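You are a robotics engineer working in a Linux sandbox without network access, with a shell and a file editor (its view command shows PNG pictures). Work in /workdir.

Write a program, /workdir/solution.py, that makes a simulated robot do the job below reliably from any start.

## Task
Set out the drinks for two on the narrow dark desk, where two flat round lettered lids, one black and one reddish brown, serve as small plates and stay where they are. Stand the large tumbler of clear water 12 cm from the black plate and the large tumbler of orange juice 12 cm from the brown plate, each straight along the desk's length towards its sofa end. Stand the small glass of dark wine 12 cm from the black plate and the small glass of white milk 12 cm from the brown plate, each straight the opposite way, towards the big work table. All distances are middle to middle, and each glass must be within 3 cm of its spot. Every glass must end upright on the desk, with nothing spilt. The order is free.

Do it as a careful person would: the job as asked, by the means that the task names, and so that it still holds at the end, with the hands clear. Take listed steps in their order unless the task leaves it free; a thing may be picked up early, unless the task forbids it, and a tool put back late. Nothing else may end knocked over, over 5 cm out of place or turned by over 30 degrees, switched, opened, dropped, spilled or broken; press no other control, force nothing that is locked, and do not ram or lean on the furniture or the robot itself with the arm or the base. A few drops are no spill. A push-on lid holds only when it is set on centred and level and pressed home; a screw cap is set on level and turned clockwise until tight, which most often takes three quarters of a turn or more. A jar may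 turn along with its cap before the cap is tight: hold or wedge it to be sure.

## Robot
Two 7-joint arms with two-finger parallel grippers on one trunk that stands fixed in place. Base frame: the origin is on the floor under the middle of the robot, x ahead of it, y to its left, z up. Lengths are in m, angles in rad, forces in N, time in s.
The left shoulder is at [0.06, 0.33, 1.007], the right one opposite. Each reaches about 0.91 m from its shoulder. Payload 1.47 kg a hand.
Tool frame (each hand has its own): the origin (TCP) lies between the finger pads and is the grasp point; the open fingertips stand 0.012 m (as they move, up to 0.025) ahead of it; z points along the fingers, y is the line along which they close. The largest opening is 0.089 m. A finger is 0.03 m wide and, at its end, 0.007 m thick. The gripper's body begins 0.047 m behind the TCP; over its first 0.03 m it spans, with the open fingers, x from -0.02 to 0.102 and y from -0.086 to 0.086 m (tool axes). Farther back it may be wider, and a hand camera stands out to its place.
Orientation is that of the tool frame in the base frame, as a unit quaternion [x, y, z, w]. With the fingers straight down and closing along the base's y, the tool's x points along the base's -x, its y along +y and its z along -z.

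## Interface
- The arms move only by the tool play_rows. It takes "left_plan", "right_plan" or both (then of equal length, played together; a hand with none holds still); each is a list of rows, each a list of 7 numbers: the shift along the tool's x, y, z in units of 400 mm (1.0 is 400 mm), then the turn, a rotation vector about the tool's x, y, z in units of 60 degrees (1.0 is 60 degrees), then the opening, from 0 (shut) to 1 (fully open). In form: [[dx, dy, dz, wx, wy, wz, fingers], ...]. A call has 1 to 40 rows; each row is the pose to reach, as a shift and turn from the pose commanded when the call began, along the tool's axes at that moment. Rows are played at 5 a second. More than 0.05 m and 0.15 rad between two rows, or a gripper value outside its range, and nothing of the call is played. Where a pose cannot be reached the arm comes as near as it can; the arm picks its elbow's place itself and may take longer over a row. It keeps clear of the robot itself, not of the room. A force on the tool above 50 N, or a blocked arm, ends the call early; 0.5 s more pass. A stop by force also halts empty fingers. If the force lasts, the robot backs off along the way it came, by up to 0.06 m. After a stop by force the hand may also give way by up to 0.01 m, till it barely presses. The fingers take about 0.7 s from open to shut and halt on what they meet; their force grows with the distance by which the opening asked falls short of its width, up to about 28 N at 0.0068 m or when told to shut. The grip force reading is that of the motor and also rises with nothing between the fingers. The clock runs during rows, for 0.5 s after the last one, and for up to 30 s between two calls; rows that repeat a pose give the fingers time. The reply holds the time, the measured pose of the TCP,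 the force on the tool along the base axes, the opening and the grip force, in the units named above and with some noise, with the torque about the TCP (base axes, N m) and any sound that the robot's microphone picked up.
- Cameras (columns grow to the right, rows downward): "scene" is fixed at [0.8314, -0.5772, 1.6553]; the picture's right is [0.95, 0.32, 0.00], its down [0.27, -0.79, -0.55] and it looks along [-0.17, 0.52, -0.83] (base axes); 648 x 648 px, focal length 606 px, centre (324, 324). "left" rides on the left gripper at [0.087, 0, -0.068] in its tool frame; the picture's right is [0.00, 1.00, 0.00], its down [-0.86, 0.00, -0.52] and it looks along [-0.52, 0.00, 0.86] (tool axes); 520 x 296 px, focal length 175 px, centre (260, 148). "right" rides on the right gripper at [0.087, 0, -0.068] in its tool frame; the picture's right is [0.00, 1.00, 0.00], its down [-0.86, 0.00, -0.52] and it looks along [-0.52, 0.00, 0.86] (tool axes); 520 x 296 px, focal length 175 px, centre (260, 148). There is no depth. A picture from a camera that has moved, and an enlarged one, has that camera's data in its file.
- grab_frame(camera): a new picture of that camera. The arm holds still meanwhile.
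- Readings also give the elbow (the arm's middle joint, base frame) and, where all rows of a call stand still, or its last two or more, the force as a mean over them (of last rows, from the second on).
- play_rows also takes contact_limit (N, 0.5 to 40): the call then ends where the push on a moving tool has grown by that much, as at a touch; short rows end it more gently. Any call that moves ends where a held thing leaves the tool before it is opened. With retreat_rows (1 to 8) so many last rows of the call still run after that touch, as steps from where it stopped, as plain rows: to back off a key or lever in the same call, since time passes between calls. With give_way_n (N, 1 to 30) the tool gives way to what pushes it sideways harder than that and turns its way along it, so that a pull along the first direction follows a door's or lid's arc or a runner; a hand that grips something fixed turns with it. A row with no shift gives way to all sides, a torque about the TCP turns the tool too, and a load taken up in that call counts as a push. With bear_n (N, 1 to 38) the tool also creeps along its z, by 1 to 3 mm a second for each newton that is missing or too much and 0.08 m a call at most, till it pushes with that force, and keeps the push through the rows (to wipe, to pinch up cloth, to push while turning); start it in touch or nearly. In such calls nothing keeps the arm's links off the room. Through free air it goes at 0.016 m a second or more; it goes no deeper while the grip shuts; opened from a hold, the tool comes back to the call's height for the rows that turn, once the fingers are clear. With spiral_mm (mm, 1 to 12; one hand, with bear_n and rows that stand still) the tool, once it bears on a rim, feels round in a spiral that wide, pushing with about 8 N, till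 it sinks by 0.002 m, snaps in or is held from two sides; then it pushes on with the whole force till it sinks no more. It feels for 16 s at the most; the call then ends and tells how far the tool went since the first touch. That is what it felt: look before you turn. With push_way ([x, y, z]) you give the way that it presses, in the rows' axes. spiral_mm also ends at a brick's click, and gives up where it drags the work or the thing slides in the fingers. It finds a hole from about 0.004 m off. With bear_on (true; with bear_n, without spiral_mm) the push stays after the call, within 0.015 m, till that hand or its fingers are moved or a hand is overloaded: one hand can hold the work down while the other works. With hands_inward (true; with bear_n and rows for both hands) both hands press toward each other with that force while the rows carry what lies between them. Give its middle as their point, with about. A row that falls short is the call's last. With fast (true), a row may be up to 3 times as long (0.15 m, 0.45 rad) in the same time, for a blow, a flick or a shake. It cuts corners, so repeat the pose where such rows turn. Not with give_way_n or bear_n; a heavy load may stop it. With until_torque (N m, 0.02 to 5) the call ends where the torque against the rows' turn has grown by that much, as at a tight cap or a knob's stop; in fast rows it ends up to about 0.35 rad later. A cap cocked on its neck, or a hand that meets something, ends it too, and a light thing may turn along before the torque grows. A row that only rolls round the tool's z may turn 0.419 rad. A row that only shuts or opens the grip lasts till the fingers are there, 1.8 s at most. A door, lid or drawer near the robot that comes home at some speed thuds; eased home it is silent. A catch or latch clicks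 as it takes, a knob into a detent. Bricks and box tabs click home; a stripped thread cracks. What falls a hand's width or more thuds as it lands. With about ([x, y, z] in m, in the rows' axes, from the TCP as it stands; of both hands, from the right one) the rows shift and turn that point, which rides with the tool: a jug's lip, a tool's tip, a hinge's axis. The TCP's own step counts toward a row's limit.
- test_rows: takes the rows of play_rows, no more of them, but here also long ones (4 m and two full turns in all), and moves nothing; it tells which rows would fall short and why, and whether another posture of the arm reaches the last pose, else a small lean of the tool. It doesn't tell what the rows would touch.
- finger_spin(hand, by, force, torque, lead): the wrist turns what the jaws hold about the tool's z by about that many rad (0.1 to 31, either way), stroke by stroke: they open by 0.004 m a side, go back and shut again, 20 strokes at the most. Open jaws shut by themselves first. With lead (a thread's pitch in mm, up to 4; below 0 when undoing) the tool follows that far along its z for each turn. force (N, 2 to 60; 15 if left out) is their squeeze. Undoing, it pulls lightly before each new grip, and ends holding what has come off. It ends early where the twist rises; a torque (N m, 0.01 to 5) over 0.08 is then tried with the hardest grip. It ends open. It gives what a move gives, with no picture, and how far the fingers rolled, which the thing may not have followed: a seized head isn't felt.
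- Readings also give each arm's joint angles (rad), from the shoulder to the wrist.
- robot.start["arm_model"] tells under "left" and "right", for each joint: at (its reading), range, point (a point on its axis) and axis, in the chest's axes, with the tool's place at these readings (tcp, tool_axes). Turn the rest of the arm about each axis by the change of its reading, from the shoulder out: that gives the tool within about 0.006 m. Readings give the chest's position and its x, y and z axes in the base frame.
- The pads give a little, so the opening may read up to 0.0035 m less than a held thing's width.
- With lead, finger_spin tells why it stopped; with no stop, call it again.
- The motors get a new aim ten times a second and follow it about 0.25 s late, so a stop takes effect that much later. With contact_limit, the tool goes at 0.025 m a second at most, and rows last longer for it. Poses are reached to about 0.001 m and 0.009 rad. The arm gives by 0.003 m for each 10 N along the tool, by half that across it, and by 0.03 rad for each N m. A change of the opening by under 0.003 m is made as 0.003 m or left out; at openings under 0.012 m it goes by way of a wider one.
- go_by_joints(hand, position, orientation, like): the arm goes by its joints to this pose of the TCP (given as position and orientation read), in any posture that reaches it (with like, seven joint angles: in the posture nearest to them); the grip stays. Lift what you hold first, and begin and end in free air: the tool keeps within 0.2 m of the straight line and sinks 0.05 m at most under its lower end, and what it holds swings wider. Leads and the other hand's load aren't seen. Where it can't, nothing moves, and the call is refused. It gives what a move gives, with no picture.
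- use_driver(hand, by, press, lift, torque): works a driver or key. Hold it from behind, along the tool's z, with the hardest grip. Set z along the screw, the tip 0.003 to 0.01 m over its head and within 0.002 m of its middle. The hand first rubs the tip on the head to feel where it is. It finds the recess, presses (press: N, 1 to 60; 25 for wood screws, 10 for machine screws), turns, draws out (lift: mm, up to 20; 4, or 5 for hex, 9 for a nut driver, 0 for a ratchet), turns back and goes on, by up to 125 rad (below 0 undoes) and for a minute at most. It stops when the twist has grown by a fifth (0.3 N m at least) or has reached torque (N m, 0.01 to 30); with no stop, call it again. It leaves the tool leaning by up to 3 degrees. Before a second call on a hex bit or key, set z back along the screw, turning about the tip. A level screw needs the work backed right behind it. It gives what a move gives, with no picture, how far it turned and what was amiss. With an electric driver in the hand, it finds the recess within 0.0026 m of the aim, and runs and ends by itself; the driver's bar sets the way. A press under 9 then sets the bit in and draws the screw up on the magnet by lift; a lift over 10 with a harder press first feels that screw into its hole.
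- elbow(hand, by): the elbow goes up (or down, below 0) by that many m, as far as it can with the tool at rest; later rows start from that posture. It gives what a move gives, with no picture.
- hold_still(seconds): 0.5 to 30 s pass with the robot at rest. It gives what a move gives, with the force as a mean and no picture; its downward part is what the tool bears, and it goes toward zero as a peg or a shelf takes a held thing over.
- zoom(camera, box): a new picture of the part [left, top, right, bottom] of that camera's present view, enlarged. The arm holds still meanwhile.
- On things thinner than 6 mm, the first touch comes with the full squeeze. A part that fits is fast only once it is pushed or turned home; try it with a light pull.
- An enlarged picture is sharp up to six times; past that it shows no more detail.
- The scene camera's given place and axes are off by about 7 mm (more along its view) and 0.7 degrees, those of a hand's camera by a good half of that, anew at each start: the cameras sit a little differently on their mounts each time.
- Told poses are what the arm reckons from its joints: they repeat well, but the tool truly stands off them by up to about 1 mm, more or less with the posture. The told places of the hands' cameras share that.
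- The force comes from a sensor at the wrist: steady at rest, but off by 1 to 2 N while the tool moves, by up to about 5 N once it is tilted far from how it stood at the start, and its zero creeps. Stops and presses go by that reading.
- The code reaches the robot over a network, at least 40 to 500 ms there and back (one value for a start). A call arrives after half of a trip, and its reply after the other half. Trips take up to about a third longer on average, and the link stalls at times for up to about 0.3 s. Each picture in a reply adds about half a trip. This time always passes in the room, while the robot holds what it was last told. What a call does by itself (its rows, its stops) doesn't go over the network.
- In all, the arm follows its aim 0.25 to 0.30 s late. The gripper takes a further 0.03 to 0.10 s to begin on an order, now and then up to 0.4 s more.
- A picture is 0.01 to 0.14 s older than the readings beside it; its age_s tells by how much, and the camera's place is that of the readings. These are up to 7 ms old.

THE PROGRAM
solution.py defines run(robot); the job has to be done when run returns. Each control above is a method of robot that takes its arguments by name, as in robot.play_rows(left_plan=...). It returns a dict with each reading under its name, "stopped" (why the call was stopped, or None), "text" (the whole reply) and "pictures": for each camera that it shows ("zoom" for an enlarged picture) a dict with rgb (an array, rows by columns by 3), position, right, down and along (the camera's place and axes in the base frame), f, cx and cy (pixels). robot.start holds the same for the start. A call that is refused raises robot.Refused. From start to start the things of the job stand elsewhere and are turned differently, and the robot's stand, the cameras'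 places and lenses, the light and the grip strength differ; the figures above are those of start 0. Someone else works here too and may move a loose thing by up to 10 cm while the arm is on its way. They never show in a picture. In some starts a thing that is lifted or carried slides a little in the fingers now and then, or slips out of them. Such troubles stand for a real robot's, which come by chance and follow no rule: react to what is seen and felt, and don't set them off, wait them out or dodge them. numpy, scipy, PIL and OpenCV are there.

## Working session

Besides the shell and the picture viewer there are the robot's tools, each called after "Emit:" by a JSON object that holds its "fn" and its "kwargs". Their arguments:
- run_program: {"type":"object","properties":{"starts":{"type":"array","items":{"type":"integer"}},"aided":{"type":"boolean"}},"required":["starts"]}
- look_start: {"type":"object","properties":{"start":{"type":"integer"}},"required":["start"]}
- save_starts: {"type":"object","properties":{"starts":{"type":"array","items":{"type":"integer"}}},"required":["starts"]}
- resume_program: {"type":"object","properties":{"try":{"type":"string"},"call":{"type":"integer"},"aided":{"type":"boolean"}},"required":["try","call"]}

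Start 0 reads:
clock: 0.0
left_position: [0.4263, 0.1813, 1.0206]
left_orientation: [0.0, 1.0, 0.002, 0.001]
left_contact_force: [0.0, 0.0, 0.0]
left_moment: [0.0, 0.0, 0.0]
left_width: 0.0889
left_grip_force: 0.0
left_joint angles: [0.679, -0.29, -0.258, 2.175, -0.08, 1.248, -2.686]
left_elbow: [0.041, 0.363, 1.302]
right_position: [0.4269, -0.1801, 1.0099]
right_orientation: [0.001, 1.0, -0.001, 0.0]
right_contact_force: [0.0, 0.0, 0.0]
right_moment: [0.0, 0.0, 0.0]
right_width: 0.0889
right_grip_force: 0.1
right_joint angles: [1.429, -0.459, -0.883, 2.182, -0.367, 1.285, -2.433]
right_elbow: [0.0859, -0.4351, 1.284]
chest position: [0.0, -0.0001, 1.007]
chest axes: [[1.0, -0.0004, 0.0], [0.0004, 1.0, 0.0], [0.0, 0.0, 1.0]]
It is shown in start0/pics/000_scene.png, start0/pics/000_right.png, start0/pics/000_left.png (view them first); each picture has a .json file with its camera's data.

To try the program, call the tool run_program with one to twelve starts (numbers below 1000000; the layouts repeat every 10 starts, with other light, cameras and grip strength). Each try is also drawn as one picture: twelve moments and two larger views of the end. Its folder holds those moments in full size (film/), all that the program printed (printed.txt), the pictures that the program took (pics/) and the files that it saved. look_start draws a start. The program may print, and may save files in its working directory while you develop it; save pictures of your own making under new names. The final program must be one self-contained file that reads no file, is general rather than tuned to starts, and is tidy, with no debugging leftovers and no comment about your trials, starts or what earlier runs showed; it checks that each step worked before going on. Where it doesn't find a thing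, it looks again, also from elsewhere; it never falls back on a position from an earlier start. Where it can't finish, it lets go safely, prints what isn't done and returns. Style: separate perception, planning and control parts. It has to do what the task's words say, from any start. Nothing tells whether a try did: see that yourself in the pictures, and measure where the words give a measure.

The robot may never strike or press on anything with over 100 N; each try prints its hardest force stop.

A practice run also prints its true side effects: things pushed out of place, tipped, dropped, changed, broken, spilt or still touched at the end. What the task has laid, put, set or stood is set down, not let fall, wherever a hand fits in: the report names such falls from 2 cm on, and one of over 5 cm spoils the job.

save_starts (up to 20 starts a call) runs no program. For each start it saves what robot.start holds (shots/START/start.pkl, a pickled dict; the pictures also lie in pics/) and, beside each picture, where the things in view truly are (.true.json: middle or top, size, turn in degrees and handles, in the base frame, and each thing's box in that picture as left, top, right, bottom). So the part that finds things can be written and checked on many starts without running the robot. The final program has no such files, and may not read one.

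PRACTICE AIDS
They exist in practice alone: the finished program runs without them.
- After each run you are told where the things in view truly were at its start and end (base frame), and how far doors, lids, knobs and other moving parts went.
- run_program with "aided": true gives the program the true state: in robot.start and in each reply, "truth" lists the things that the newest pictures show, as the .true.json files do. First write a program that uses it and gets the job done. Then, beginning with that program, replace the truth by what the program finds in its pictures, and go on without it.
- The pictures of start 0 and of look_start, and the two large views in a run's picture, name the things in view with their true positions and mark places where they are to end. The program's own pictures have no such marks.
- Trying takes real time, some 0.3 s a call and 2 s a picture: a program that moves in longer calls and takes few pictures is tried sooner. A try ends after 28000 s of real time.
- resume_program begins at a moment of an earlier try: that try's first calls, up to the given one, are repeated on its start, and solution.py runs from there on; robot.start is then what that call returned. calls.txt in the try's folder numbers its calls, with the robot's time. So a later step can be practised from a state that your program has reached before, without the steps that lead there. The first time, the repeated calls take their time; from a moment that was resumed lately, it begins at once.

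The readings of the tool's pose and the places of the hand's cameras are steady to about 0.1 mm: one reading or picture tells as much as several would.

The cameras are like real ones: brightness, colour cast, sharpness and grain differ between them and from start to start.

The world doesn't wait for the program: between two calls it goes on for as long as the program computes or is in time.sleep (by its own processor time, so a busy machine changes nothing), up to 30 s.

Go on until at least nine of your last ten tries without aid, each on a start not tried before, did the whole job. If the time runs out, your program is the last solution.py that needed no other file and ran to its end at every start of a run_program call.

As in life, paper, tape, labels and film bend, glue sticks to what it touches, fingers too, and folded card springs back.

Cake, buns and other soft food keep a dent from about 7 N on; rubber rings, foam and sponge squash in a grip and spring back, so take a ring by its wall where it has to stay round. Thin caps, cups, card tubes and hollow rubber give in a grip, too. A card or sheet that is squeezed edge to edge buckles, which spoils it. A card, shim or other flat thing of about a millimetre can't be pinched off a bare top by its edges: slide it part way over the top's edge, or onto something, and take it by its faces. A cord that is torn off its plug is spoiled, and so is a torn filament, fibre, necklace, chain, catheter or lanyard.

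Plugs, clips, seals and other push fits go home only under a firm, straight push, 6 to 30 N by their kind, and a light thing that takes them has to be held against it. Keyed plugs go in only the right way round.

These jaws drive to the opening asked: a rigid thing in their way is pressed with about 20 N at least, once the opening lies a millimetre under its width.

```bash
cd /workdir; ls -laR . | head -50; for f in start0/pics/*.json; do echo $f; cat $f; echo; done; nproc; python3 -c "import cv2, numpy, scipy; print(cv2.__version__, numpy.__version__, scipy.__version__)"; python3 --version
```

```text
.:
total 16
drwxr-xr-x  4 agent agent 4096 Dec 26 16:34 .
drwxr-xr-x 22 root  root  4096 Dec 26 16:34 ..
drwxr-xr-x  2 agent agent 4096 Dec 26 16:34 pics
drwxr-xr-x  3 agent agent 4096 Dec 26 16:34 start0

./pics:
total 8
drwxr-xr-x 2 agent agent 4096 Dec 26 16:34 .
drwxr-xr-x 4 agent agent 4096 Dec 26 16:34 ..

./start0:
total 12
drwxr-xr-x 3 agent agent 4096 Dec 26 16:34 .
drwxr-xr-x 4 agent agent 4096 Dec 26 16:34 ..
drwxr-xr-x 2 agent agent 4096 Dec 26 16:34 pics

./start0/pics:
total 1072
drwxr-xr-x 2 agent agent   4096 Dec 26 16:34 .
drwxr-xr-x 3 agent agent   4096 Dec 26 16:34 ..
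-rw-r--r-- 1 agent agent    193 Jan  1  1970 000_left.json
-rw-r--r-- 1 agent agent 217050 Jan  1  1970 000_left.png
-rw-r--r-- 1 agent agent    196 Jan  1  1970 000_right.json
-rw-r--r-- 1 agent agent 199383 Jan  1  1970 000_right.png
-rw-r--r-- 1 agent agent    197 Jan  1  1970 000_scene.json
-rw-r--r-- 1 agent agent 656087 Jan  1  1970 000_scene.png
start0/pics/000_left.json
{"position": [0.3391, 0.1815, 1.0888], "right": [0.0015, 1.0, 0.0026], "down": [0.8555, -0.0026, 0.518], "along": [0.518, 0.0015, -0.8554], "f": 174.6, "cx": 260.0, "cy": 148.0, "age_s": 0.043}
start0/pics/000_right.json
{"position": [0.3395, -0.179, 1.0781], "right": [0.0022, 1.0, -0.002], "down": [0.8568, -0.0007, 0.5156], "along": [0.5156, -0.0029, -0.8568], "f": 174.6, "cx": 260.0, "cy": 148.0, "age_s": 0.019}
start0/pics/000_scene.json
{"position": [0.8314, -0.5772, 1.6553], "right": [0.9483, 0.3175, 0.0], "down": [0.265, -0.7914, -0.5509], "along": [-0.1749, 0.5224, -0.8346], "f": 606.5, "cx": 324.0, "cy": 324.0, "age_s": 0.092}
2
4.12.0 2.3.5 1.16.1
Python 3.13.15
```

View /workdir/start0/pics/000_scene.png

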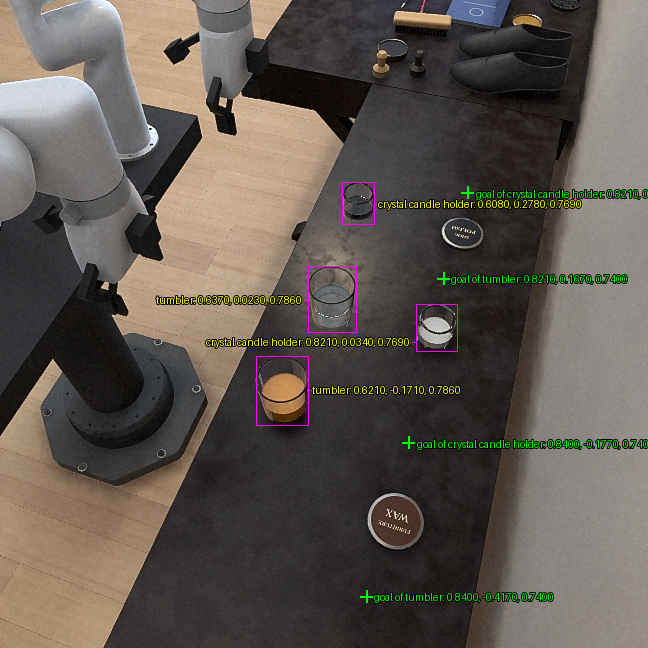

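View /workdir/start0/pics/000_right.png

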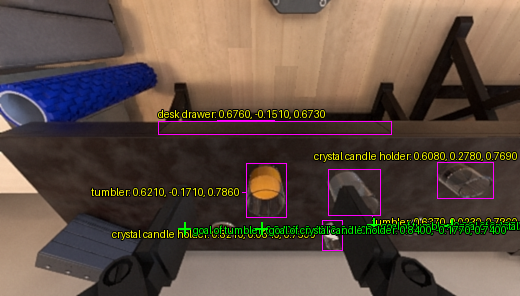

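View /workdir/start0/pics/000_left.png

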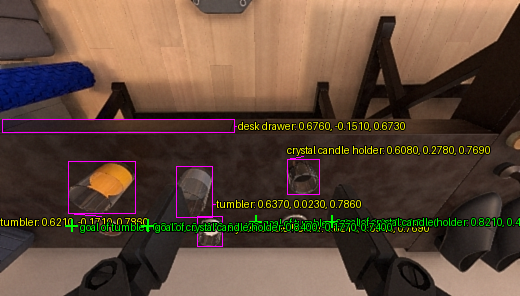

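Emit:
{"fn": "save_starts", "kwargs": {"starts": [0,1,2,3,4,5,6,7,8,9,10,11,12,13,14,15,16,17,18,19]}}

```text
shots/0: start.pkl, pics/000_scene.true.json, pics/000_right.true.json, pics/000_left.true.json
shots/1: start.pkl, pics/000_scene.true.json, pics/000_right.true.json, pics/000_left.true.json
shots/2: start.pkl, pics/000_scene.true.json, pics/000_right.true.json, pics/000_left.true.json
shots/3: start.pkl, pics/000_scene.true.json, pics/000_right.true.json, pics/000_left.true.json
shots/4: start.pkl, pics/000_scene.true.json, pics/000_right.true.json, pics/000_left.true.json
shots/5: start.pkl, pics/000_scene.true.json, pics/000_right.true.json, pics/000_left.true.json
shots/6: start.pkl, pics/000_scene.true.json, pics/000_right.true.json, pics/000_left.true.json
shots/7: start.pkl, pics/000_scene.true.json, pics/000_right.true.json, pics/000_left.true.json
shots/8: start.pkl, pics/000_scene.true.json, pics/000_right.true.json, pics/000_left.true.json
shots/9: start.pkl, pics/000_scene.true.json, pics/000_right.true.json, pics/000_left.true.json
shots/10: start.pkl, pics/000_scene.true.json, pics/000_right.true.json, pics/000_left.true.json
shots/11: start.pkl, pics/000_scene.true.json, pics/000_right.true.json, pics/000_left.true.json
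shots/12: start.pkl, pics/000_scene.true.json, pics/000_right.true.json, pics/000_left.true.json
shots/13: start.pkl, pics/000_scene.true.json, pics/000_right.true.json, pics/000_left.true.json
shots/14: start.pkl, pics/000_scene.true.json, pics/000_right.true.json, pics/000_left.true.json
shots/15: start.pkl, pics/000_scene.true.json, pics/000_right.true.json, pics/000_left.true.json
shots/16: start.pkl, pics/000_scene.true.json, pics/000_right.true.json, pics/000_left.true.json
shots/17: start.pkl, pics/000_scene.true.json, pics/000_right.true.json, pics/000_left.true.json
shots/18: start.pkl, pics/000_scene.true.json, pics/000_right.true.json, pics/000_left.true.json
shots/19: start.pkl, pics/000_scene.true.json, pics/000_right.true.json, pics/000_left.true.json
```

```bash
cd /workdir; ls -R shots/0; cat shots/0/pics/000_scene.true.json; echo; cat shots/0/pics/000_left.true.json; echo; python3 -c "
import pickle
s=pickle.load(open('shots/0/start.pkl','rb'))
for k,v in s.items():
    if k=='pictures':
        for c,p in v.items(): print(c,{a:(b.shape if hasattr(b,'shape') else b) for a,b in p.items()})
    else: print(k,repr(v))
"
```

```text
shots/0:
pics
start.pkl

shots/0/pics:
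000_left.json
000_left.png
000_left.true.json
000_right.json
000_right.png
000_right.true.json
000_scene.json
000_scene.png
000_scene.true.json
{"time_s": 0.0, "things": [{"name": "tumbler", "centre": [0.637, 0.023, 0.786], "size": [0.08, 0.078, 0.092], "yaw": 69.0, "tilt": 0, "foot_top_z": [0.74, 0.832], "box": [308, 266, 356, 332]}, {"name": "narrow desk top", "top": [0.73, 0.0, 0.74], "size": [0.38, 0.84], "yaw": 180.0}, {"name": "tumbler", "centre": [0.621, -0.171, 0.786], "size": [0.08, 0.078, 0.092], "yaw": -59.0, "tilt": 0, "foot_top_z": [0.74, 0.832], "box": [256, 356, 308, 425]}, {"name": "crystal candle holder", "centre": [0.608, 0.278, 0.769], "size": [0.062, 0.062, 0.058], "yaw": -82.0, "tilt": 0, "foot_top_z": [0.74, 0.798], "box": [342, 182, 374, 224]}, {"name": "crystal candle holder", "centre": [0.821, 0.034, 0.769], "size": [0.062, 0.062, 0.058], "yaw": -177.0, "tilt": 0, "foot_top_z": [0.74, 0.798], "box": [416, 304, 457, 351]}, {"name": "desk drawer", "centre": [0.676, -0.151, 0.673], "handles": [[0.524, -0.151, 0.656]], "moves": "slides", "axis": [-1.0, 0.0, 0.0], "now": 0.0, "shut_open": [0.0, 0.3]}]}
{"time_s": 0.0, "things": [{"name": "tumbler", "centre": [0.637, 0.023, 0.786], "size": [0.08, 0.078, 0.092], "yaw": 69.0, "tilt": 0, "foot_top_z": [0.74, 0.832], "box": [176, 166, 212, 217]}, {"name": "narrow desk top", "top": [0.73, 0.0, 0.74], "size": [0.38, 0.84], "yaw": 180.0}, {"name": "tumbler", "centre": [0.621, -0.171, 0.786], "size": [0.08, 0.078, 0.092], "yaw": -59.0, "tilt": 0, "foot_top_z": [0.74, 0.832], "box": [68, 161, 135, 213]}, {"name": "crystal candle holder", "centre": [0.608, 0.278, 0.769], "size": [0.062, 0.062, 0.058], "yaw": -82.0, "tilt": 0, "foot_top_z": [0.74, 0.798], "box": [287, 159, 319, 194]}, {"name": "crystal candle holder",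 "centre": [0.821, 0.034, 0.769], "size": [0.062, 0.062, 0.058], "yaw": -177.0, "tilt": 0, "foot_top_z": [0.74, 0.798], "box": [197, 216, 222, 246]}, {"name": "desk drawer", "centre": [0.676, -0.151, 0.673], "handles": [[0.524, -0.151, 0.656]], "moves": "slides", "axis": [-1.0, 0.0, 0.0], "now": 0.0, "shut_open": [0.0, 0.3], "box": [2, 119, 234, 132]}]}
stopped None
text 'clock: 0.0\nleft_position: [0.4263, 0.1813, 1.0206]\nleft_orientation: [0.0, 1.0, 0.002, 0.001]\nleft_contact_force: [0.0, 0.0, 0.0]\nleft_moment: [0.0, 0.0, 0.0]\nleft_width: 0.0889\nleft_grip_force: 0.0\nleft_joint angles: [0.679, -0.29, -0.258, 2.175, -0.08, 1.248, -2.686]\nleft_elbow: [0.041, 0.363, 1.302]\nright_position: [0.4269, -0.1801, 1.0099]\nright_orientation: [0.001, 1.0, -0.001, 0.0]\nright_contact_force: [0.0, 0.0, 0.0]\nright_moment: [0.0, 0.0, 0.0]\nright_width: 0.0889\nright_grip_force: 0.1\nright_joint angles: [1.429, -0.459, -0.883, 2.182, -0.367, 1.285, -2.433]\nright_elbow: [0.0859, -0.4351, 1.284]\nchest position: [0.0, -0.0001, 1.007]\nchest axes: [[1.0, -0.0004, 0.0], [0.0004, 1.0, 0.0], [0.0, 0.0, 1.0]]'
clock 0.0
left_position [0.4263, 0.1813, 1.0206]
left_orientation [0.0, 1.0, 0.002, 0.001]
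left_contact_force [0.0, 0.0, 0.0]
left_moment [0.0, 0.0, 0.0]
left_width 0.0889
left_grip_force 0.0
left_joint angles [0.679, -0.29, -0.258, 2.175, -0.08, 1.248, -2.686]
left_elbow [0.041, 0.363, 1.302]
right_position [0.4269, -0.1801, 1.0099]
right_orientation [0.001, 1.0, -0.001, 0.0]
right_contact_force [0.0, 0.0, 0.0]
right_moment [0.0, 0.0, 0.0]
right_width 0.0889
right_grip_force 0.1
right_joint angles [1.429, -0.459, -0.883, 2.182, -0.367, 1.285, -2.433]
right_elbow [0.0859, -0.4351, 1.284]
chest position [0.0, -0.0001, 1.007]
chest axes [[1.0, -0.0004, 0.0], [0.0004, 1.0, 0.0], [0.0, 0.0, 1.0]]
scene {'position': (3,), 'right': (3,), 'down': (3,), 'along': (3,), 'f': 606.5, 'cx': 324.0, 'cy': 324.0, 'age_s': 0.092, 'rgb': (648, 648, 3)}
right {'position': (3,), 'right': (3,), 'down': (3,), 'along': (3,), 'f': 174.6, 'cx': 260.0, 'cy': 148.0, 'age_s': 0.019, 'rgb': (296, 520, 3)}
left {'position': (3,), 'right': (3,), 'down': (3,), 'along': (3,), 'f': 174.6, 'cx': 260.0, 'cy': 148.0, 'age_s': 0.043, 'rgb': (296, 520, 3)}
arm_model {'left': {'at': [0.67911, -0.29025, -0.25831, 2.17416, -0.08116, 1.24861, -2.68519], 'range': [[-3.05433, 3.05433], [-2.02458, 2.05949], [-3.05433, 3.05433], [-0.05236, 3.15905], [-3.05433, 3.05433], [-1.65806, 3.10669], [-3.05433, 3.05433]], 'point': [[0.06, 0.33, 0.0], [0.06, 0.33, 0.0], [-0.0052, 0.3827, 0.2807], [0.041, 0.3626, 0.2953], [0.3574, 0.2142, 0.2604], [0.3574, 0.2142, 0.2604], [0.4259, 0.181, 0.1635]], 'axis': [[0.0, 0.0, -1.0], [0.6281, 0.7782, 0.0], [0.2227, -0.1797, -0.9582], [0.4167, 0.9061, -0.0731], [-0.8521, 0.4173, 0.3159], [0.441, 0.8975, 0.0038], [-0.0025, -0.003, 1.0]], 'slides': [False, False, False, False, False, False, False], 'tcp': [0.4262, 0.1815, 0.0137], 'tool_axes': [[-1.0, 0.0004, -0.0025], [0.0004, 1.0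, 0.003], [0.0025, 0.003, -1.0]]}, 'right': {'at': [1.42925, -0.45937, -0.88366, 2.18149, -0.36634, 1.28404, -2.43247], 'range': [[-3.05433, 3.05433], [-2.02458, 2.05949], [-3.05433, 3.05433], [-0.05236, 3.15905], [-3.05433, 3.05433], [-1.65806, 3.10669], [-3.05433, 3.05433]], 'point': [[0.06, -0.33, 0.0], [0.06, -0.33, 0.0], [0.0417, -0.4586, 0.2626], [0.0861, -0.4348, 0.2774], [0.3692, -0.2289, 0.2497], [0.3692, -0.2289, 0.2497], [0.4269, -0.1796, 0.1526]], 'axis': [[0.0, 0.0, 1.0], [-0.99, 0.1411, 0.0], [-0.0625, -0.4389, 0.8964], [-0.5302, 0.7755, 0.3427], [0.7286, 0.6234, -0.2836], [-0.6503, 0.7597, -0.0008], [-0.0001, -0.0012, -1.0]], 'slides': [False, False, False, False, False, False, False], 'tcp': [0.4269, -0.1798, 0.0028], 'tool_axes': [[-1.0, 0.0011, 0.0001], [0.0011, 1.0, -0.0012], [-0.0001, -0.0012, -1.0]]}}
```

```bash
cd /workdir; mkdir -p dev; python3 -c "
from PIL import Image
import pickle, numpy as np
for name,rng in (('a',range(0,6)),('b',range(6,12))):
    ims=[pickle.load(open(f'shots/{i}/start.pkl','rb'))['pictures']['scene']['rgb'] for i in rng]
    Image.fromarray(np.vstack([np.hstack(ims[:3]),np.hstack(ims[3:])])).save(f'dev/m_{name}.png')
"
```

```text
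(no output)
```

View /workdir/dev/m_a.png

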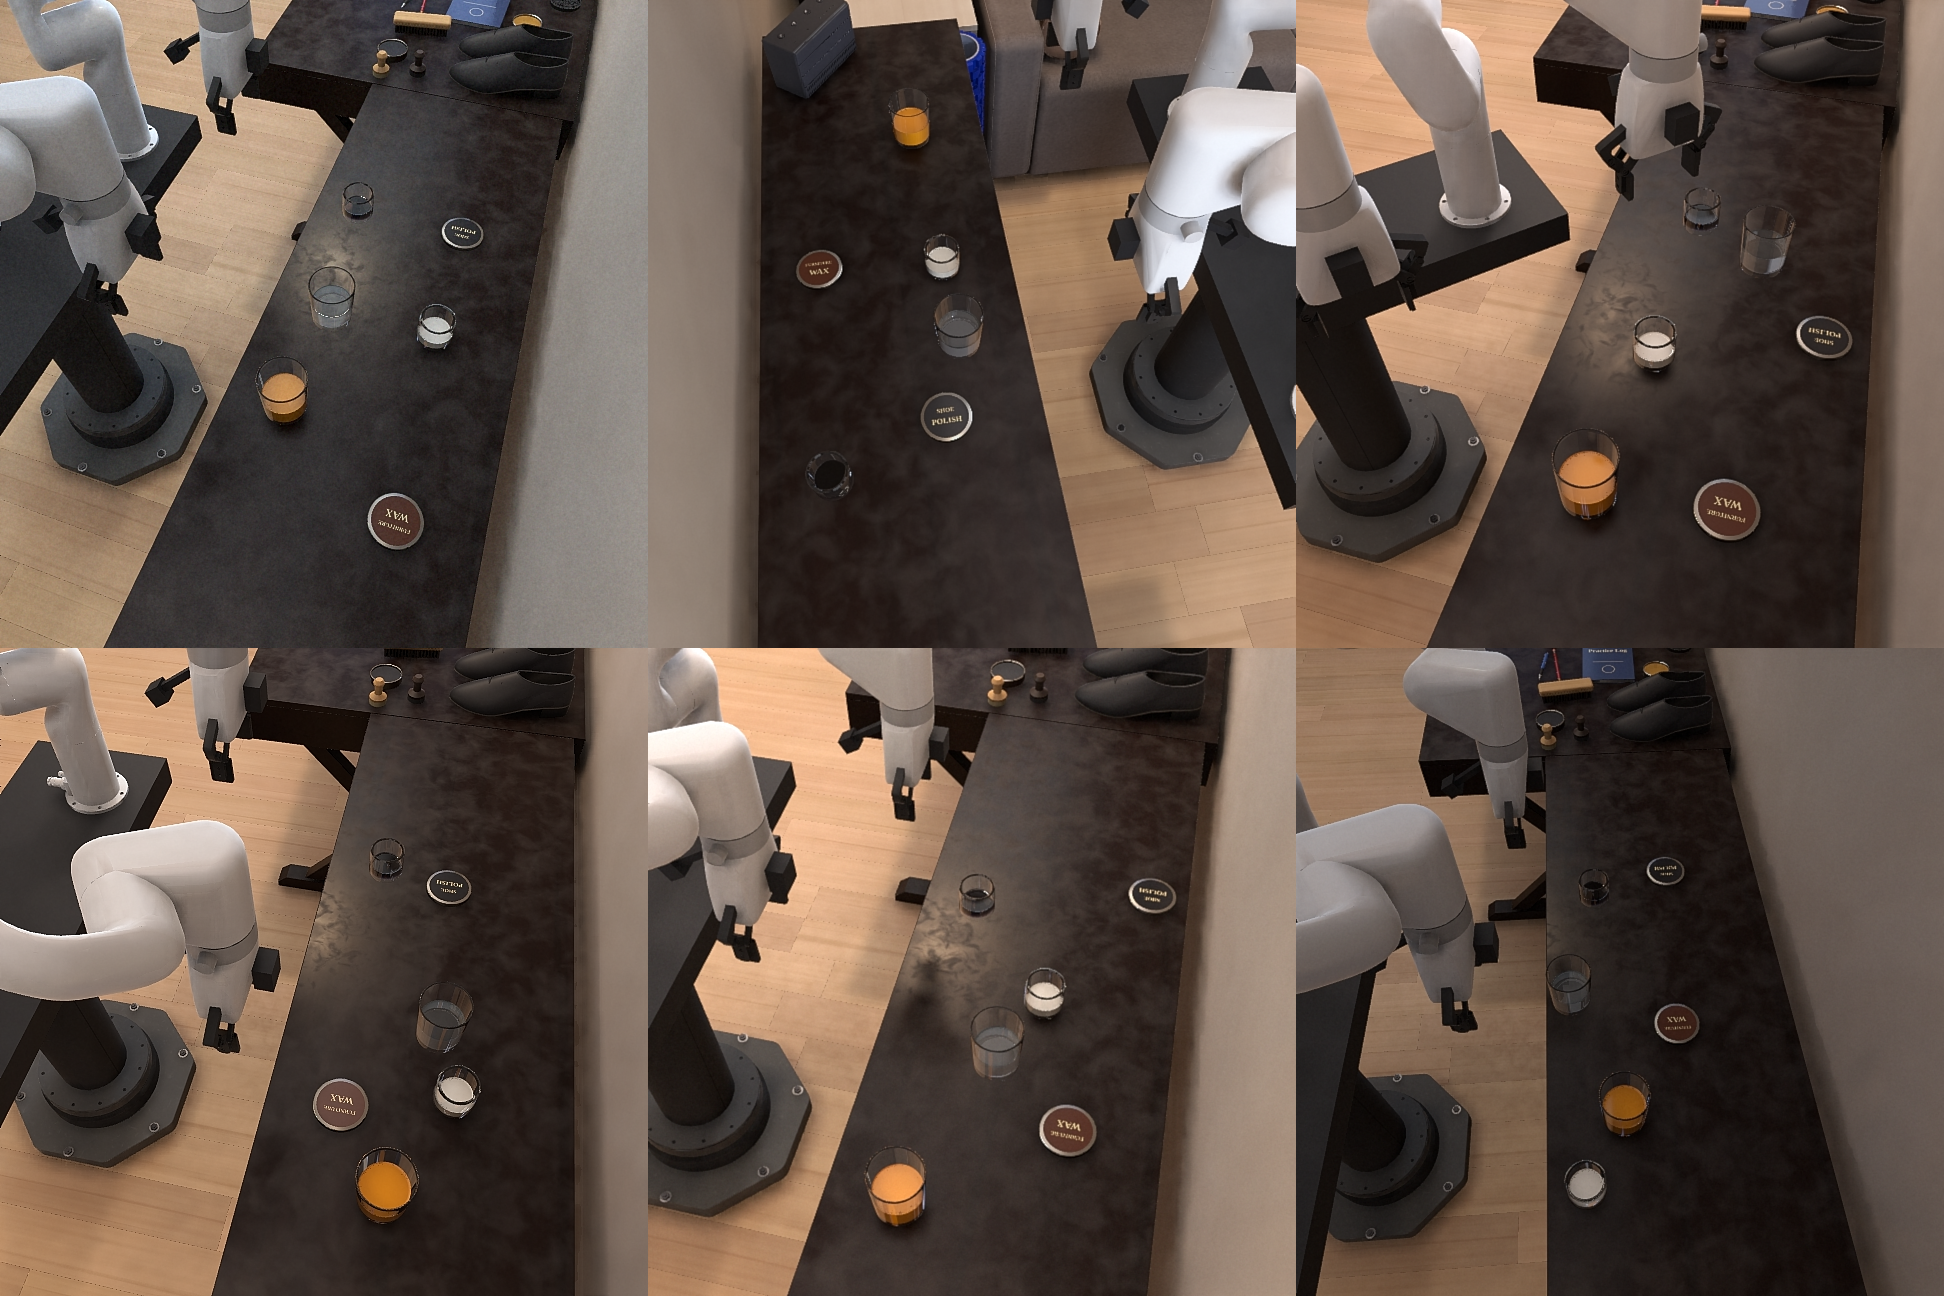

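View /workdir/dev/m_b.png

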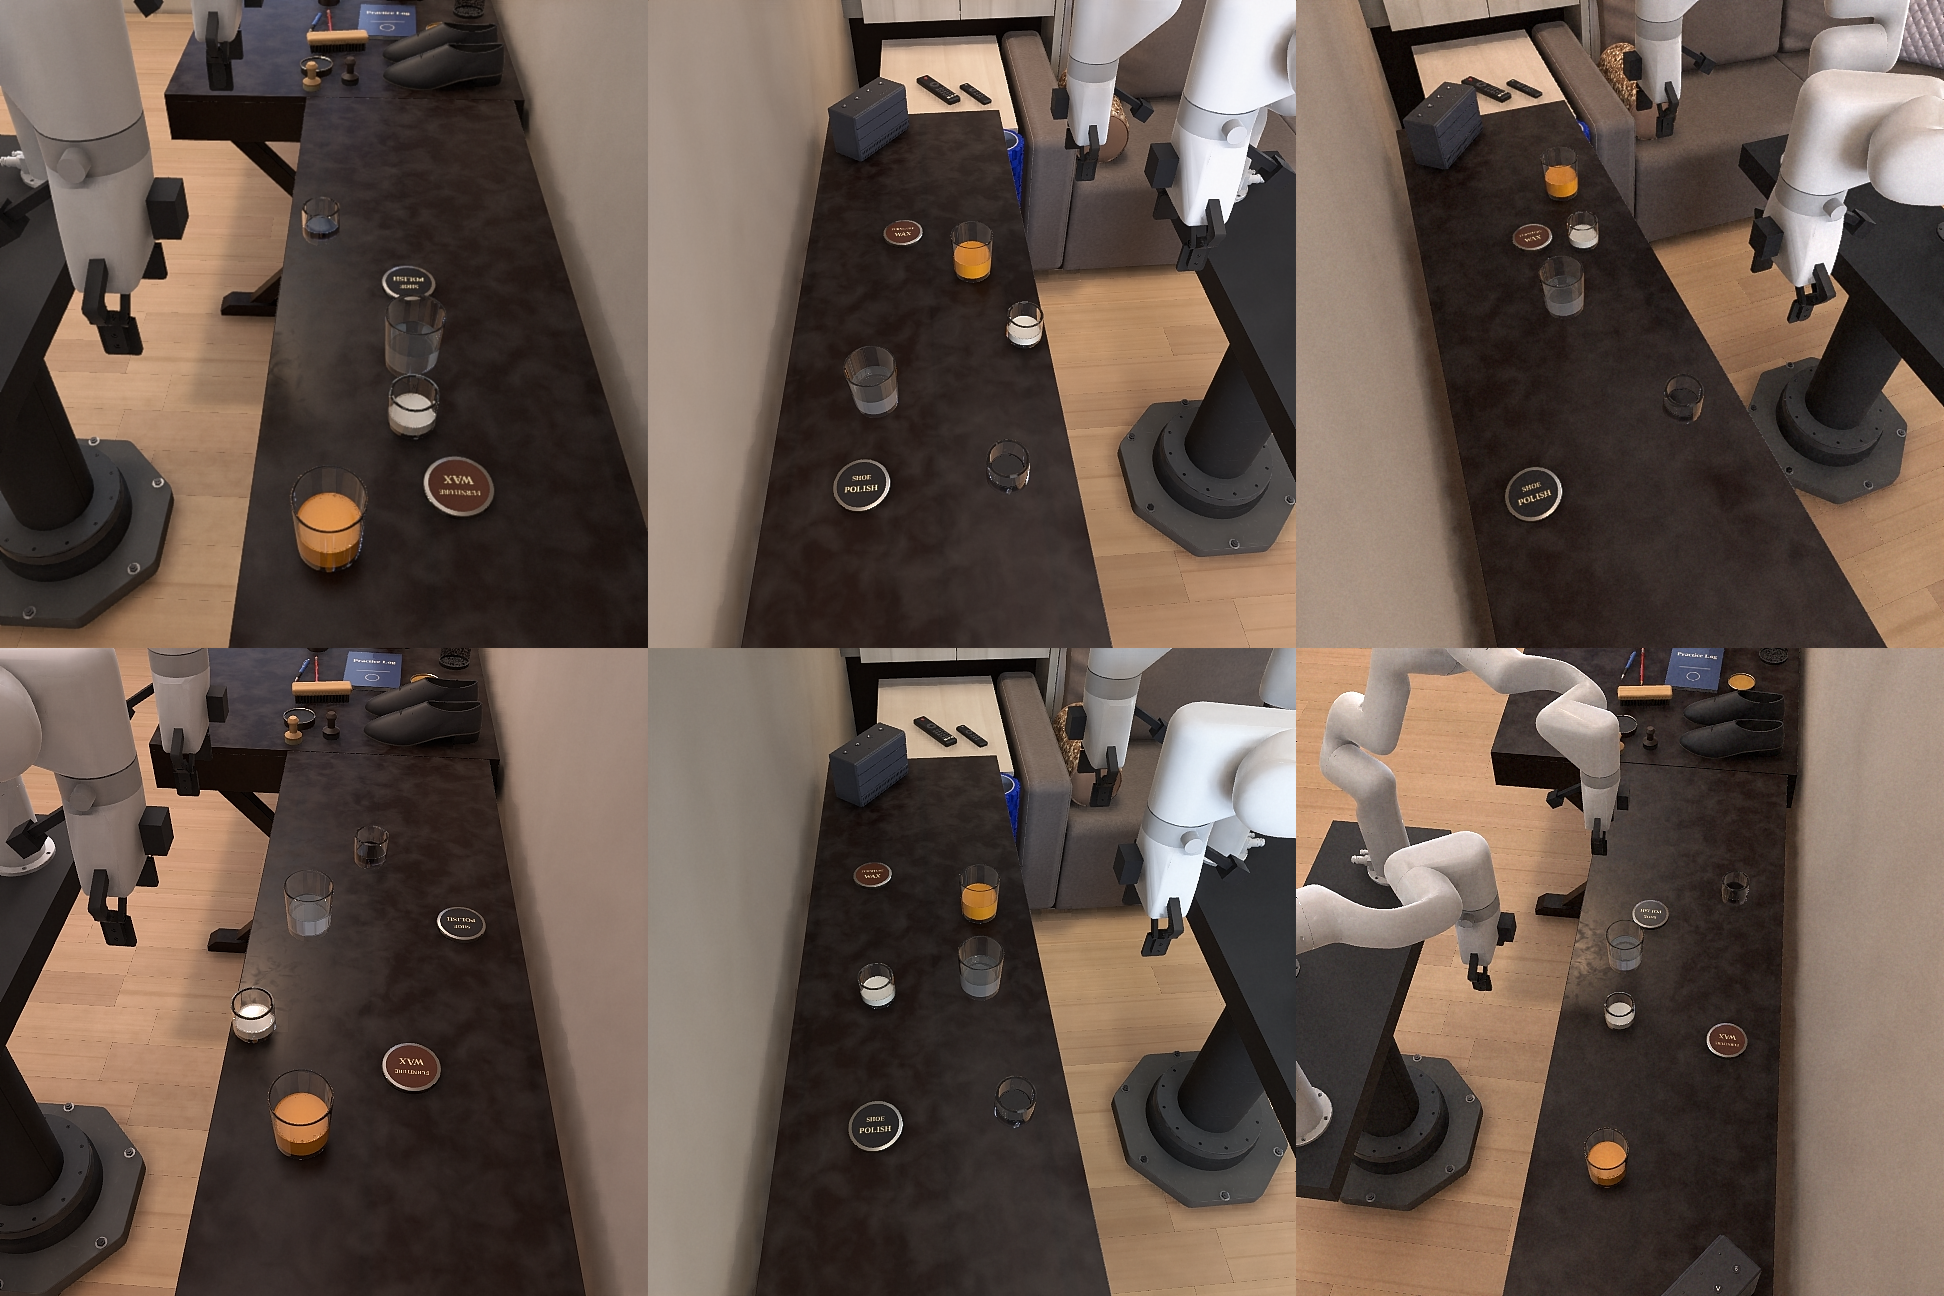

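```bash
cd /workdir; python3 -c "
import json,pickle
for i in range(20):
    t=json.load(open(f'shots/{i}/pics/000_scene.true.json'))
    s=pickle.load(open(f'shots/{i}/start.pkl','rb'))
    print(i, s['left_position'], s['right_position'], s['chest position'], s['chest axes'][0], s['pictures']['scene']['position'], s['pictures']['scene']['along'],s['pictures']['scene']['f'],s['pictures']['left']['f'])
    for o in t['things']:
        print('    ',o['name'],o.get('centre',o.get('top')),o.get('size'),o.get('yaw'))
"
```

```text
0 [0.4263, 0.1813, 1.0206] [0.4269, -0.1801, 1.0099] [0.0, -0.0001, 1.007] [1.0, -0.0004, 0.0] [ 0.8314 -0.5772  1.6553] [-0.1749  0.5224 -0.8346] 606.5 174.6
     tumbler [0.637, 0.023, 0.786] [0.08, 0.078, 0.092] 69.0
     narrow desk top [0.73, 0.0, 0.74] [0.38, 0.84] 180.0
     tumbler [0.621, -0.171, 0.786] [0.08, 0.078, 0.092] -59.0
     crystal candle holder [0.608, 0.278, 0.769] [0.062, 0.062, 0.058] -82.0
     crystal candle holder [0.821, 0.034, 0.769] [0.062, 0.062, 0.058] -177.0
     desk drawer [0.676, -0.151, 0.673] None None
1 [0.4134, 0.2084, 1.018] [0.4286, -0.1751, 1.0506] [0.0001, 0.0002, 1.007] [1.0, -0.0004, 0.0] [0.701  0.6014 1.6957] [-0.0767 -0.4723 -0.8781] 618.8 174.6
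     tumbler [0.634, 0.118, 0.786] [0.08, 0.078, 0.092] 135.0
     narrow desk top [0.73, 0.05, 0.74] [0.38, 0.84] 180.0
     tumbler [0.662, -0.364, 0.786] [0.08, 0.078, 0.092] 28.0
     crystal candle holder [0.856, 0.326, 0.769] [0.062, 0.062, 0.058] -169.0
     crystal candle holder [0.642, -0.035, 0.769] [0.062, 0.062, 0.058] -99.0
     polish tin lid [0.674, 0.251, 0.744] [0.082, 0.082, 0.008] 180.0
2 [0.437, 0.4688, 1.0024] [0.4562, 0.0779, 0.9789] [0.0001, 0.0, 1.0071] [1.0, 0.0002, 0.0] [1.0507 0.0626 1.5524] [-0.5642  0.3229 -0.7599] 711.6 174.6
     tumbler [0.435, 0.68, 0.786] [0.08, 0.078, 0.092] -45.0
     narrow desk top [0.516, 0.516, 0.74] [0.38, 0.84] -135.0
     tumbler [0.66, 0.238, 0.786] [0.08, 0.078, 0.092] -92.0
     crystal candle holder [0.305, 0.647, 0.769] [0.062, 0.062, 0.058] -163.0
     crystal candle holder [0.513, 0.425, 0.769] [0.062, 0.062, 0.058] -25.0
     polish tin lid [0.611, 0.662, 0.744] [0.082, 0.082, 0.008] -135.0
     desk drawer [0.585, 0.372, 0.673] None None
     wax tin lid [0.766, 0.376, 0.744] [0.082, 0.082, 0.008] -135.0
3 [0.4429, 0.1355, 1.0532] [0.5469, -0.2344, 0.9764] [-0.0, 0.0, 1.007] [1.0, -0.0004, 0.0] [ 0.7303 -0.5975  1.6576] [-0.1111  0.5482 -0.8289] 659.1 174.6
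     tumbler [0.807, -0.086, 0.786] [0.08, 0.078, 0.092] 12.0
     narrow desk top [0.78, 0.0, 0.74] [0.38, 0.84] 180.0
     tumbler [0.76, -0.355, 0.786] [0.08, 0.078, 0.092] -64.0
     crystal candle holder [0.673, 0.236, 0.769] [0.062, 0.062, 0.058] -164.0
     crystal candle holder [0.841, -0.194, 0.769] [0.062, 0.062, 0.058] 172.0
     wax tin lid [0.679, -0.236, 0.744] [0.082, 0.082, 0.008] 180.0
     desk drawer [0.726, -0.151, 0.673] None None
4 [0.5094, 0.164, 0.982] [0.4168, -0.2012, 1.0637] [0.0001, 0.0001, 1.0071] [1.0, -0.0004, 0.0] [ 0.8338 -0.8419  1.9059] [-0.1353  0.5992 -0.7891] 890.2 174.6
     tumbler [0.708, -0.137, 0.786] [0.08, 0.078, 0.092] -24.0
     narrow desk top [0.73, 0.0, 0.74] [0.38, 0.84] 180.0
     tumbler [0.625, -0.387, 0.786] [0.08, 0.078, 0.092] 21.0
     crystal candle holder [0.612, 0.159, 0.769] [0.062, 0.062, 0.058] 42.0
     crystal candle holder [0.76, -0.017, 0.769] [0.062, 0.062, 0.058] -3.0
5 [0.4906, 0.2515, 0.9801] [0.4446, -0.1294, 1.0445] [-0.0001, 0.0, 1.0069] [1.0, 0.0, 0.0] [ 0.6072 -0.5361  1.6888] [ 0.0429  0.5484 -0.8351] 593.2 174.6
     tumbler [0.564, 0.032, 0.786] [0.08, 0.078, 0.092] -19.0
     narrow desk top [0.73, 0.05, 0.74] [0.38, 0.84] -180.0
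     tumbler [0.645, -0.199, 0.786] [0.08, 0.078, 0.092] -111.0
     crystal candle holder [0.618, 0.276, 0.769] [0.062, 0.062, 0.058] 137.0
     crystal candle holder [0.579, -0.314, 0.769] [0.062, 0.062, 0.058] 66.0
     polish tin lid [0.775, 0.338, 0.744] [0.082, 0.082, 0.008] -180.0
     desk drawer [0.676, -0.1, 0.673] None None
     wax tin lid [0.753, -0.035, 0.744] [0.082, 0.082, 0.008] -180.0
6 [0.4502, 0.1045, 1.0525] [0.4415, -0.3704, 1.0483] [-0.0, -0.0, 1.007] [1.0, 0.0, 0.0] [ 0.6277 -0.8182  1.4568] [-0.0276  0.7223 -0.691 ] 711.2 174.6
     tumbler [0.713, -0.139, 0.786] [0.08, 0.078, 0.092] 16.0
     narrow desk top [0.73, -0.05, 0.74] [0.38, 0.84] -180.0
     tumbler [0.612, -0.42, 0.786] [0.08, 0.078, 0.092] 171.0
     crystal candle holder [0.574, 0.147, 0.769] [0.062, 0.062, 0.058] 91.0
     crystal candle holder [0.709, -0.246, 0.769] [0.062, 0.062, 0.058] -165.0
     polish tin lid [0.716, 0.023, 0.744] [0.082, 0.082, 0.008] -180.0
     wax tin lid [0.761, -0.343, 0.744] [0.082, 0.082, 0.008] -180.0
7 [0.4059, 0.2221, 1.0779] [0.4492, -0.1134, 0.9764] [0.0, 0.0001, 1.0068] [1.0, 0.0, 0.0] [0.6887 0.7699 1.5479] [-0.0542 -0.674  -0.7367] 601.3 174.6
     tumbler [0.814, 0.195, 0.786] [0.08, 0.078, 0.092] 29.0
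     narrow desk top [0.73, 0.05, 0.74] [0.38, 0.84] -180.0
     tumbler [0.636, -0.101, 0.786] [0.08, 0.078, 0.092] 12.0
     crystal candle holder [0.619, 0.35, 0.769] [0.062, 0.062, 0.058] 104.0
     crystal candle holder [0.558, 0.079, 0.769] [0.062, 0.062, 0.058] 74.0
     desk drawer [0.676, -0.1, 0.673] None None
     wax tin lid [0.772, -0.224, 0.744] [0.082, 0.082, 0.008] -180.0
8 [0.4973, 0.1944, 0.9873] [0.4928, -0.2629, 0.9879] [0.0003, 0.0001, 1.0071] [1.0, -0.0004, 0.0] [0.8687 0.6234 1.5335] [-0.2207 -0.6085 -0.7622] 567.7 174.6
     tumbler [0.731, -0.093, 0.786] [0.08, 0.078, 0.092] -47.0
     narrow desk top [0.73, -0.05, 0.74] [0.38, 0.84] 180.0
     tumbler [0.638, -0.432, 0.786] [0.08, 0.078, 0.092] 70.0
     crystal candle holder [0.618, 0.19, 0.769] [0.062, 0.062, 0.058] -35.0
     crystal candle holder [0.644, -0.25, 0.769] [0.062, 0.062, 0.058] -135.0
     wax tin lid [0.742, -0.297, 0.744] [0.082, 0.082, 0.008] 180.0
     desk drawer [0.676, -0.201, 0.673] None None
9 [0.4461, 0.2143, 1.0079] [0.4475, -0.1182, 1.0375] [0.0001, -0.0, 1.0069] [1.0, -0.0004, 0.0] [ 0.6899 -0.6783  1.5379] [-0.0458  0.6734 -0.7379] 689.7 174.6
     tumbler [0.614, 0.178, 0.786] [0.08, 0.078, 0.092] 178.0
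     narrow desk top [0.73, 0.05, 0.74] [0.38, 0.84] 180.0
     tumbler [0.638, -0.215, 0.786] [0.08, 0.078, 0.092] 7.0
     crystal candle holder [0.712, 0.368, 0.769] [0.062, 0.062, 0.058] -47.0
     crystal candle holder [0.553, -0.045, 0.769] [0.062, 0.062, 0.058] -145.0
     desk drawer [0.676, -0.101, 0.673] None None
     wax tin lid [0.781, -0.1, 0.744] [0.082, 0.082, 0.008] 180.0
10 [0.4342, 0.1601, 1.0271] [0.4431, -0.1333, 1.0538] [-0.0001, -0.0, 1.0069] [1.0, 0.0, 0.0] [0.7104 0.6886 1.5717] [-0.0581 -0.6488 -0.7587] 584.6 174.6
     tumbler [0.637, 0.023, 0.786] [0.08, 0.078, 0.092] 69.0
     narrow desk top [0.73, 0.0, 0.74] [0.38, 0.84] -180.0
     tumbler [0.621, -0.171, 0.786] [0.08, 0.078, 0.092] -59.0
     crystal candle holder [0.608, 0.278, 0.769] [0.062, 0.062, 0.058] -82.0
     crystal candle holder [0.821, 0.034, 0.769] [0.062, 0.062, 0.058] -177.0
     desk drawer [0.676, -0.15, 0.673] None None
11 [0.5731, 0.2498, 0.9885] [0.436, -0.1554, 1.0649] [0.0, -0.0001, 1.007] [1.0, -0.0004, 0.0] [ 0.7949 -1.0326  2.2695] [-0.0767  0.5875 -0.8056] 890.2 174.6
     tumbler [0.634, 0.118, 0.786] [0.08, 0.078, 0.092] 135.0
     narrow desk top [0.73, 0.05, 0.74] [0.38, 0.84] 180.0
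     tumbler [0.662, -0.364, 0.786] [0.08, 0.078, 0.092] 28.0
     crystal candle holder [0.856, 0.326, 0.769] [0.062, 0.062, 0.058] -169.0
     crystal candle holder [0.642, -0.035, 0.769] [0.062, 0.062, 0.058] -99.0
     polish tin lid [0.674, 0.251, 0.744] [0.082, 0.082, 0.008] 180.0
12 [0.3612, 0.5156, 1.0841] [0.3897, 0.0429, 1.054] [-0.0001, 0.0001, 1.0067] [1.0, 0.0002, 0.0] [0.0027 1.1763 1.4048] [ 0.4369 -0.6545 -0.6171] 645.0 174.6
     tumbler [0.435, 0.68, 0.786] [0.08, 0.078, 0.092] -45.0
     narrow desk top [0.516, 0.516, 0.74] [0.38, 0.84] -135.0
     tumbler [0.66, 0.238, 0.786] [0.08, 0.078, 0.092] -92.0
     crystal candle holder [0.305, 0.647, 0.769] [0.062, 0.062, 0.058] -163.0
     crystal candle holder [0.513, 0.425, 0.769] [0.062, 0.062, 0.058] -25.0
     polish tin lid [0.611, 0.662, 0.744] [0.082, 0.082, 0.008] -135.0
13 [0.3795, 0.0964, 1.066] [0.4816, -0.2791, 1.0149] [-0.0002, 0.0, 1.0071] [1.0, -0.0004, 0.0] [0.6032 0.6262 1.6533] [ 0.0814 -0.5982 -0.7972] 658.5 174.6
     tumbler [0.807, -0.086, 0.786] [0.08, 0.078, 0.092] 12.0
     narrow desk top [0.78, 0.0, 0.74] [0.38, 0.84] 180.0
     tumbler [0.76, -0.355, 0.786] [0.08, 0.078, 0.092] -64.0
     crystal candle holder [0.673, 0.236, 0.769] [0.062, 0.062, 0.058] -164.0
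     crystal candle holder [0.841, -0.194, 0.769] [0.062, 0.062, 0.058] 172.0
     wax tin lid [0.679, -0.236, 0.744] [0.082, 0.082, 0.008] 180.0
     desk drawer [0.726, -0.151, 0.673] None None
14 [0.419, 0.1973, 1.0842] [0.4786, -0.2687, 0.9884] [0.0, -0.0001, 1.007] [1.0, -0.0004, 0.0] [0.8826 0.6981 1.5371] [-0.2415 -0.6083 -0.7561] 594.1 174.6
     tumbler [0.708, -0.137, 0.786] [0.08, 0.078, 0.092] -24.0
     narrow desk top [0.73, 0.0, 0.74] [0.38, 0.84] 180.0
     tumbler [0.625, -0.387, 0.786] [0.08, 0.078, 0.092] 21.0
     crystal candle holder [0.612, 0.159, 0.769] [0.062, 0.062, 0.058] 42.0
     crystal candle holder [0.76, -0.017, 0.769] [0.062, 0.062, 0.058] -3.0
     desk drawer [0.676, -0.151, 0.673] None None
     wax tin lid [0.833, -0.231, 0.744] [0.082, 0.082, 0.008] 180.0
15 [0.4701, 0.2543, 1.0189] [0.4491, -0.1141, 1.0096] [0.0002, 0.0, 1.007] [1.0, -0.0004, 0.0] [0.5945 0.6594 1.6706] [ 0.1383 -0.548  -0.8249] 754.5 174.6
     tumbler [0.564, 0.032, 0.786] [0.08, 0.078, 0.092] -19.0
     narrow desk top [0.73, 0.05, 0.74] [0.38, 0.84] 180.0
     tumbler [0.645, -0.199, 0.786] [0.08, 0.078, 0.092] -111.0
     crystal candle holder [0.618, 0.276, 0.769] [0.062, 0.062, 0.058] 137.0
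     crystal candle holder [0.579, -0.314, 0.769] [0.062, 0.062, 0.058] 66.0
     desk drawer [0.676, -0.101, 0.673] None None
     wax tin lid [0.753, -0.035, 0.744] [0.082, 0.082, 0.008] 180.0
     polish tin lid [0.775, 0.338, 0.744] [0.082, 0.082, 0.008] 180.0
16 [0.4598, 0.0492, 0.9853] [0.3969, -0.2378, 1.0386] [0.0001, 0.0, 1.0069] [1.0, -0.0004, 0.0] [0.8441 0.5433 1.6324] [-0.2074 -0.5223 -0.8272] 544.1 174.6
     tumbler [0.713, -0.139, 0.786] [0.08, 0.078, 0.092] 16.0
     narrow desk top [0.73, -0.05, 0.74] [0.38, 0.84] 180.0
     tumbler [0.612, -0.42, 0.786] [0.08, 0.078, 0.092] 171.0
     crystal candle holder [0.574, 0.147, 0.769] [0.062, 0.062, 0.058] 91.0
     crystal candle holder [0.709, -0.246, 0.769] [0.062, 0.062, 0.058] -165.0
     polish tin lid [0.716, 0.023, 0.744] [0.082, 0.082, 0.008] 180.0
17 [0.4857, 0.3004, 0.9892] [0.4433, -0.1308, 1.0408] [0.0, -0.0001, 1.0071] [1.0, 0.0, 0.0] [ 0.8324 -0.756   1.3957] [-0.2245  0.7759 -0.5895] 746.1 174.6
     tumbler [0.814, 0.195, 0.786] [0.08, 0.078, 0.092] 29.0
     narrow desk top [0.73, 0.05, 0.74] [0.38, 0.84] -180.0
     tumbler [0.636, -0.101, 0.786] [0.08, 0.078, 0.092] 12.0
     crystal candle holder [0.619, 0.35, 0.769] [0.062, 0.062, 0.058] 104.0
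     crystal candle holder [0.558, 0.079, 0.769] [0.062, 0.062, 0.058] 74.0
     polish tin lid [0.831, 0.347, 0.744] [0.082, 0.082, 0.008] -180.0
     desk drawer [0.676, -0.1, 0.673] None None
18 [0.4539, 0.0908, 0.9904] [0.4183, -0.1982, 1.0549] [-0.0001, -0.0, 1.0071] [1.0, -0.0004, 0.0] [ 0.3231 -0.7644  1.4019] [ 0.4035  0.669  -0.6242] 628.2 174.6
     tumbler [0.731, -0.093, 0.786] [0.08, 0.078, 0.092] -47.0
     narrow desk top [0.73, -0.05, 0.74] [0.38, 0.84] 180.0
     tumbler [0.638, -0.432, 0.786] [0.08, 0.078, 0.092] 70.0
     crystal candle holder [0.618, 0.19, 0.769] [0.062, 0.062, 0.058] -35.0
     crystal candle holder [0.644, -0.25, 0.769] [0.062, 0.062, 0.058] -135.0
19 [0.4178, 0.1985, 1.0781] [0.4506, -0.1058, 0.992] [0.0, 0.0, 1.0071] [1.0, 0.0, 0.0] [0.7213 0.7986 1.5255] [-0.0788 -0.6772 -0.7316] 645.8 174.6
     tumbler [0.614, 0.178, 0.786] [0.08, 0.078, 0.092] 178.0
     narrow desk top [0.73, 0.05, 0.74] [0.38, 0.84] -180.0
     tumbler [0.638, -0.215, 0.786] [0.08, 0.078, 0.092] 7.0
     crystal candle holder [0.712, 0.368, 0.769] [0.062, 0.062, 0.058] -47.0
     crystal candle holder [0.553, -0.045, 0.769] [0.062, 0.062, 0.058] -145.0
     desk drawer [0.676, -0.1, 0.673] None None
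     wax tin lid [0.781, -0.1, 0.744] [0.082, 0.082, 0.008] -180.0
```

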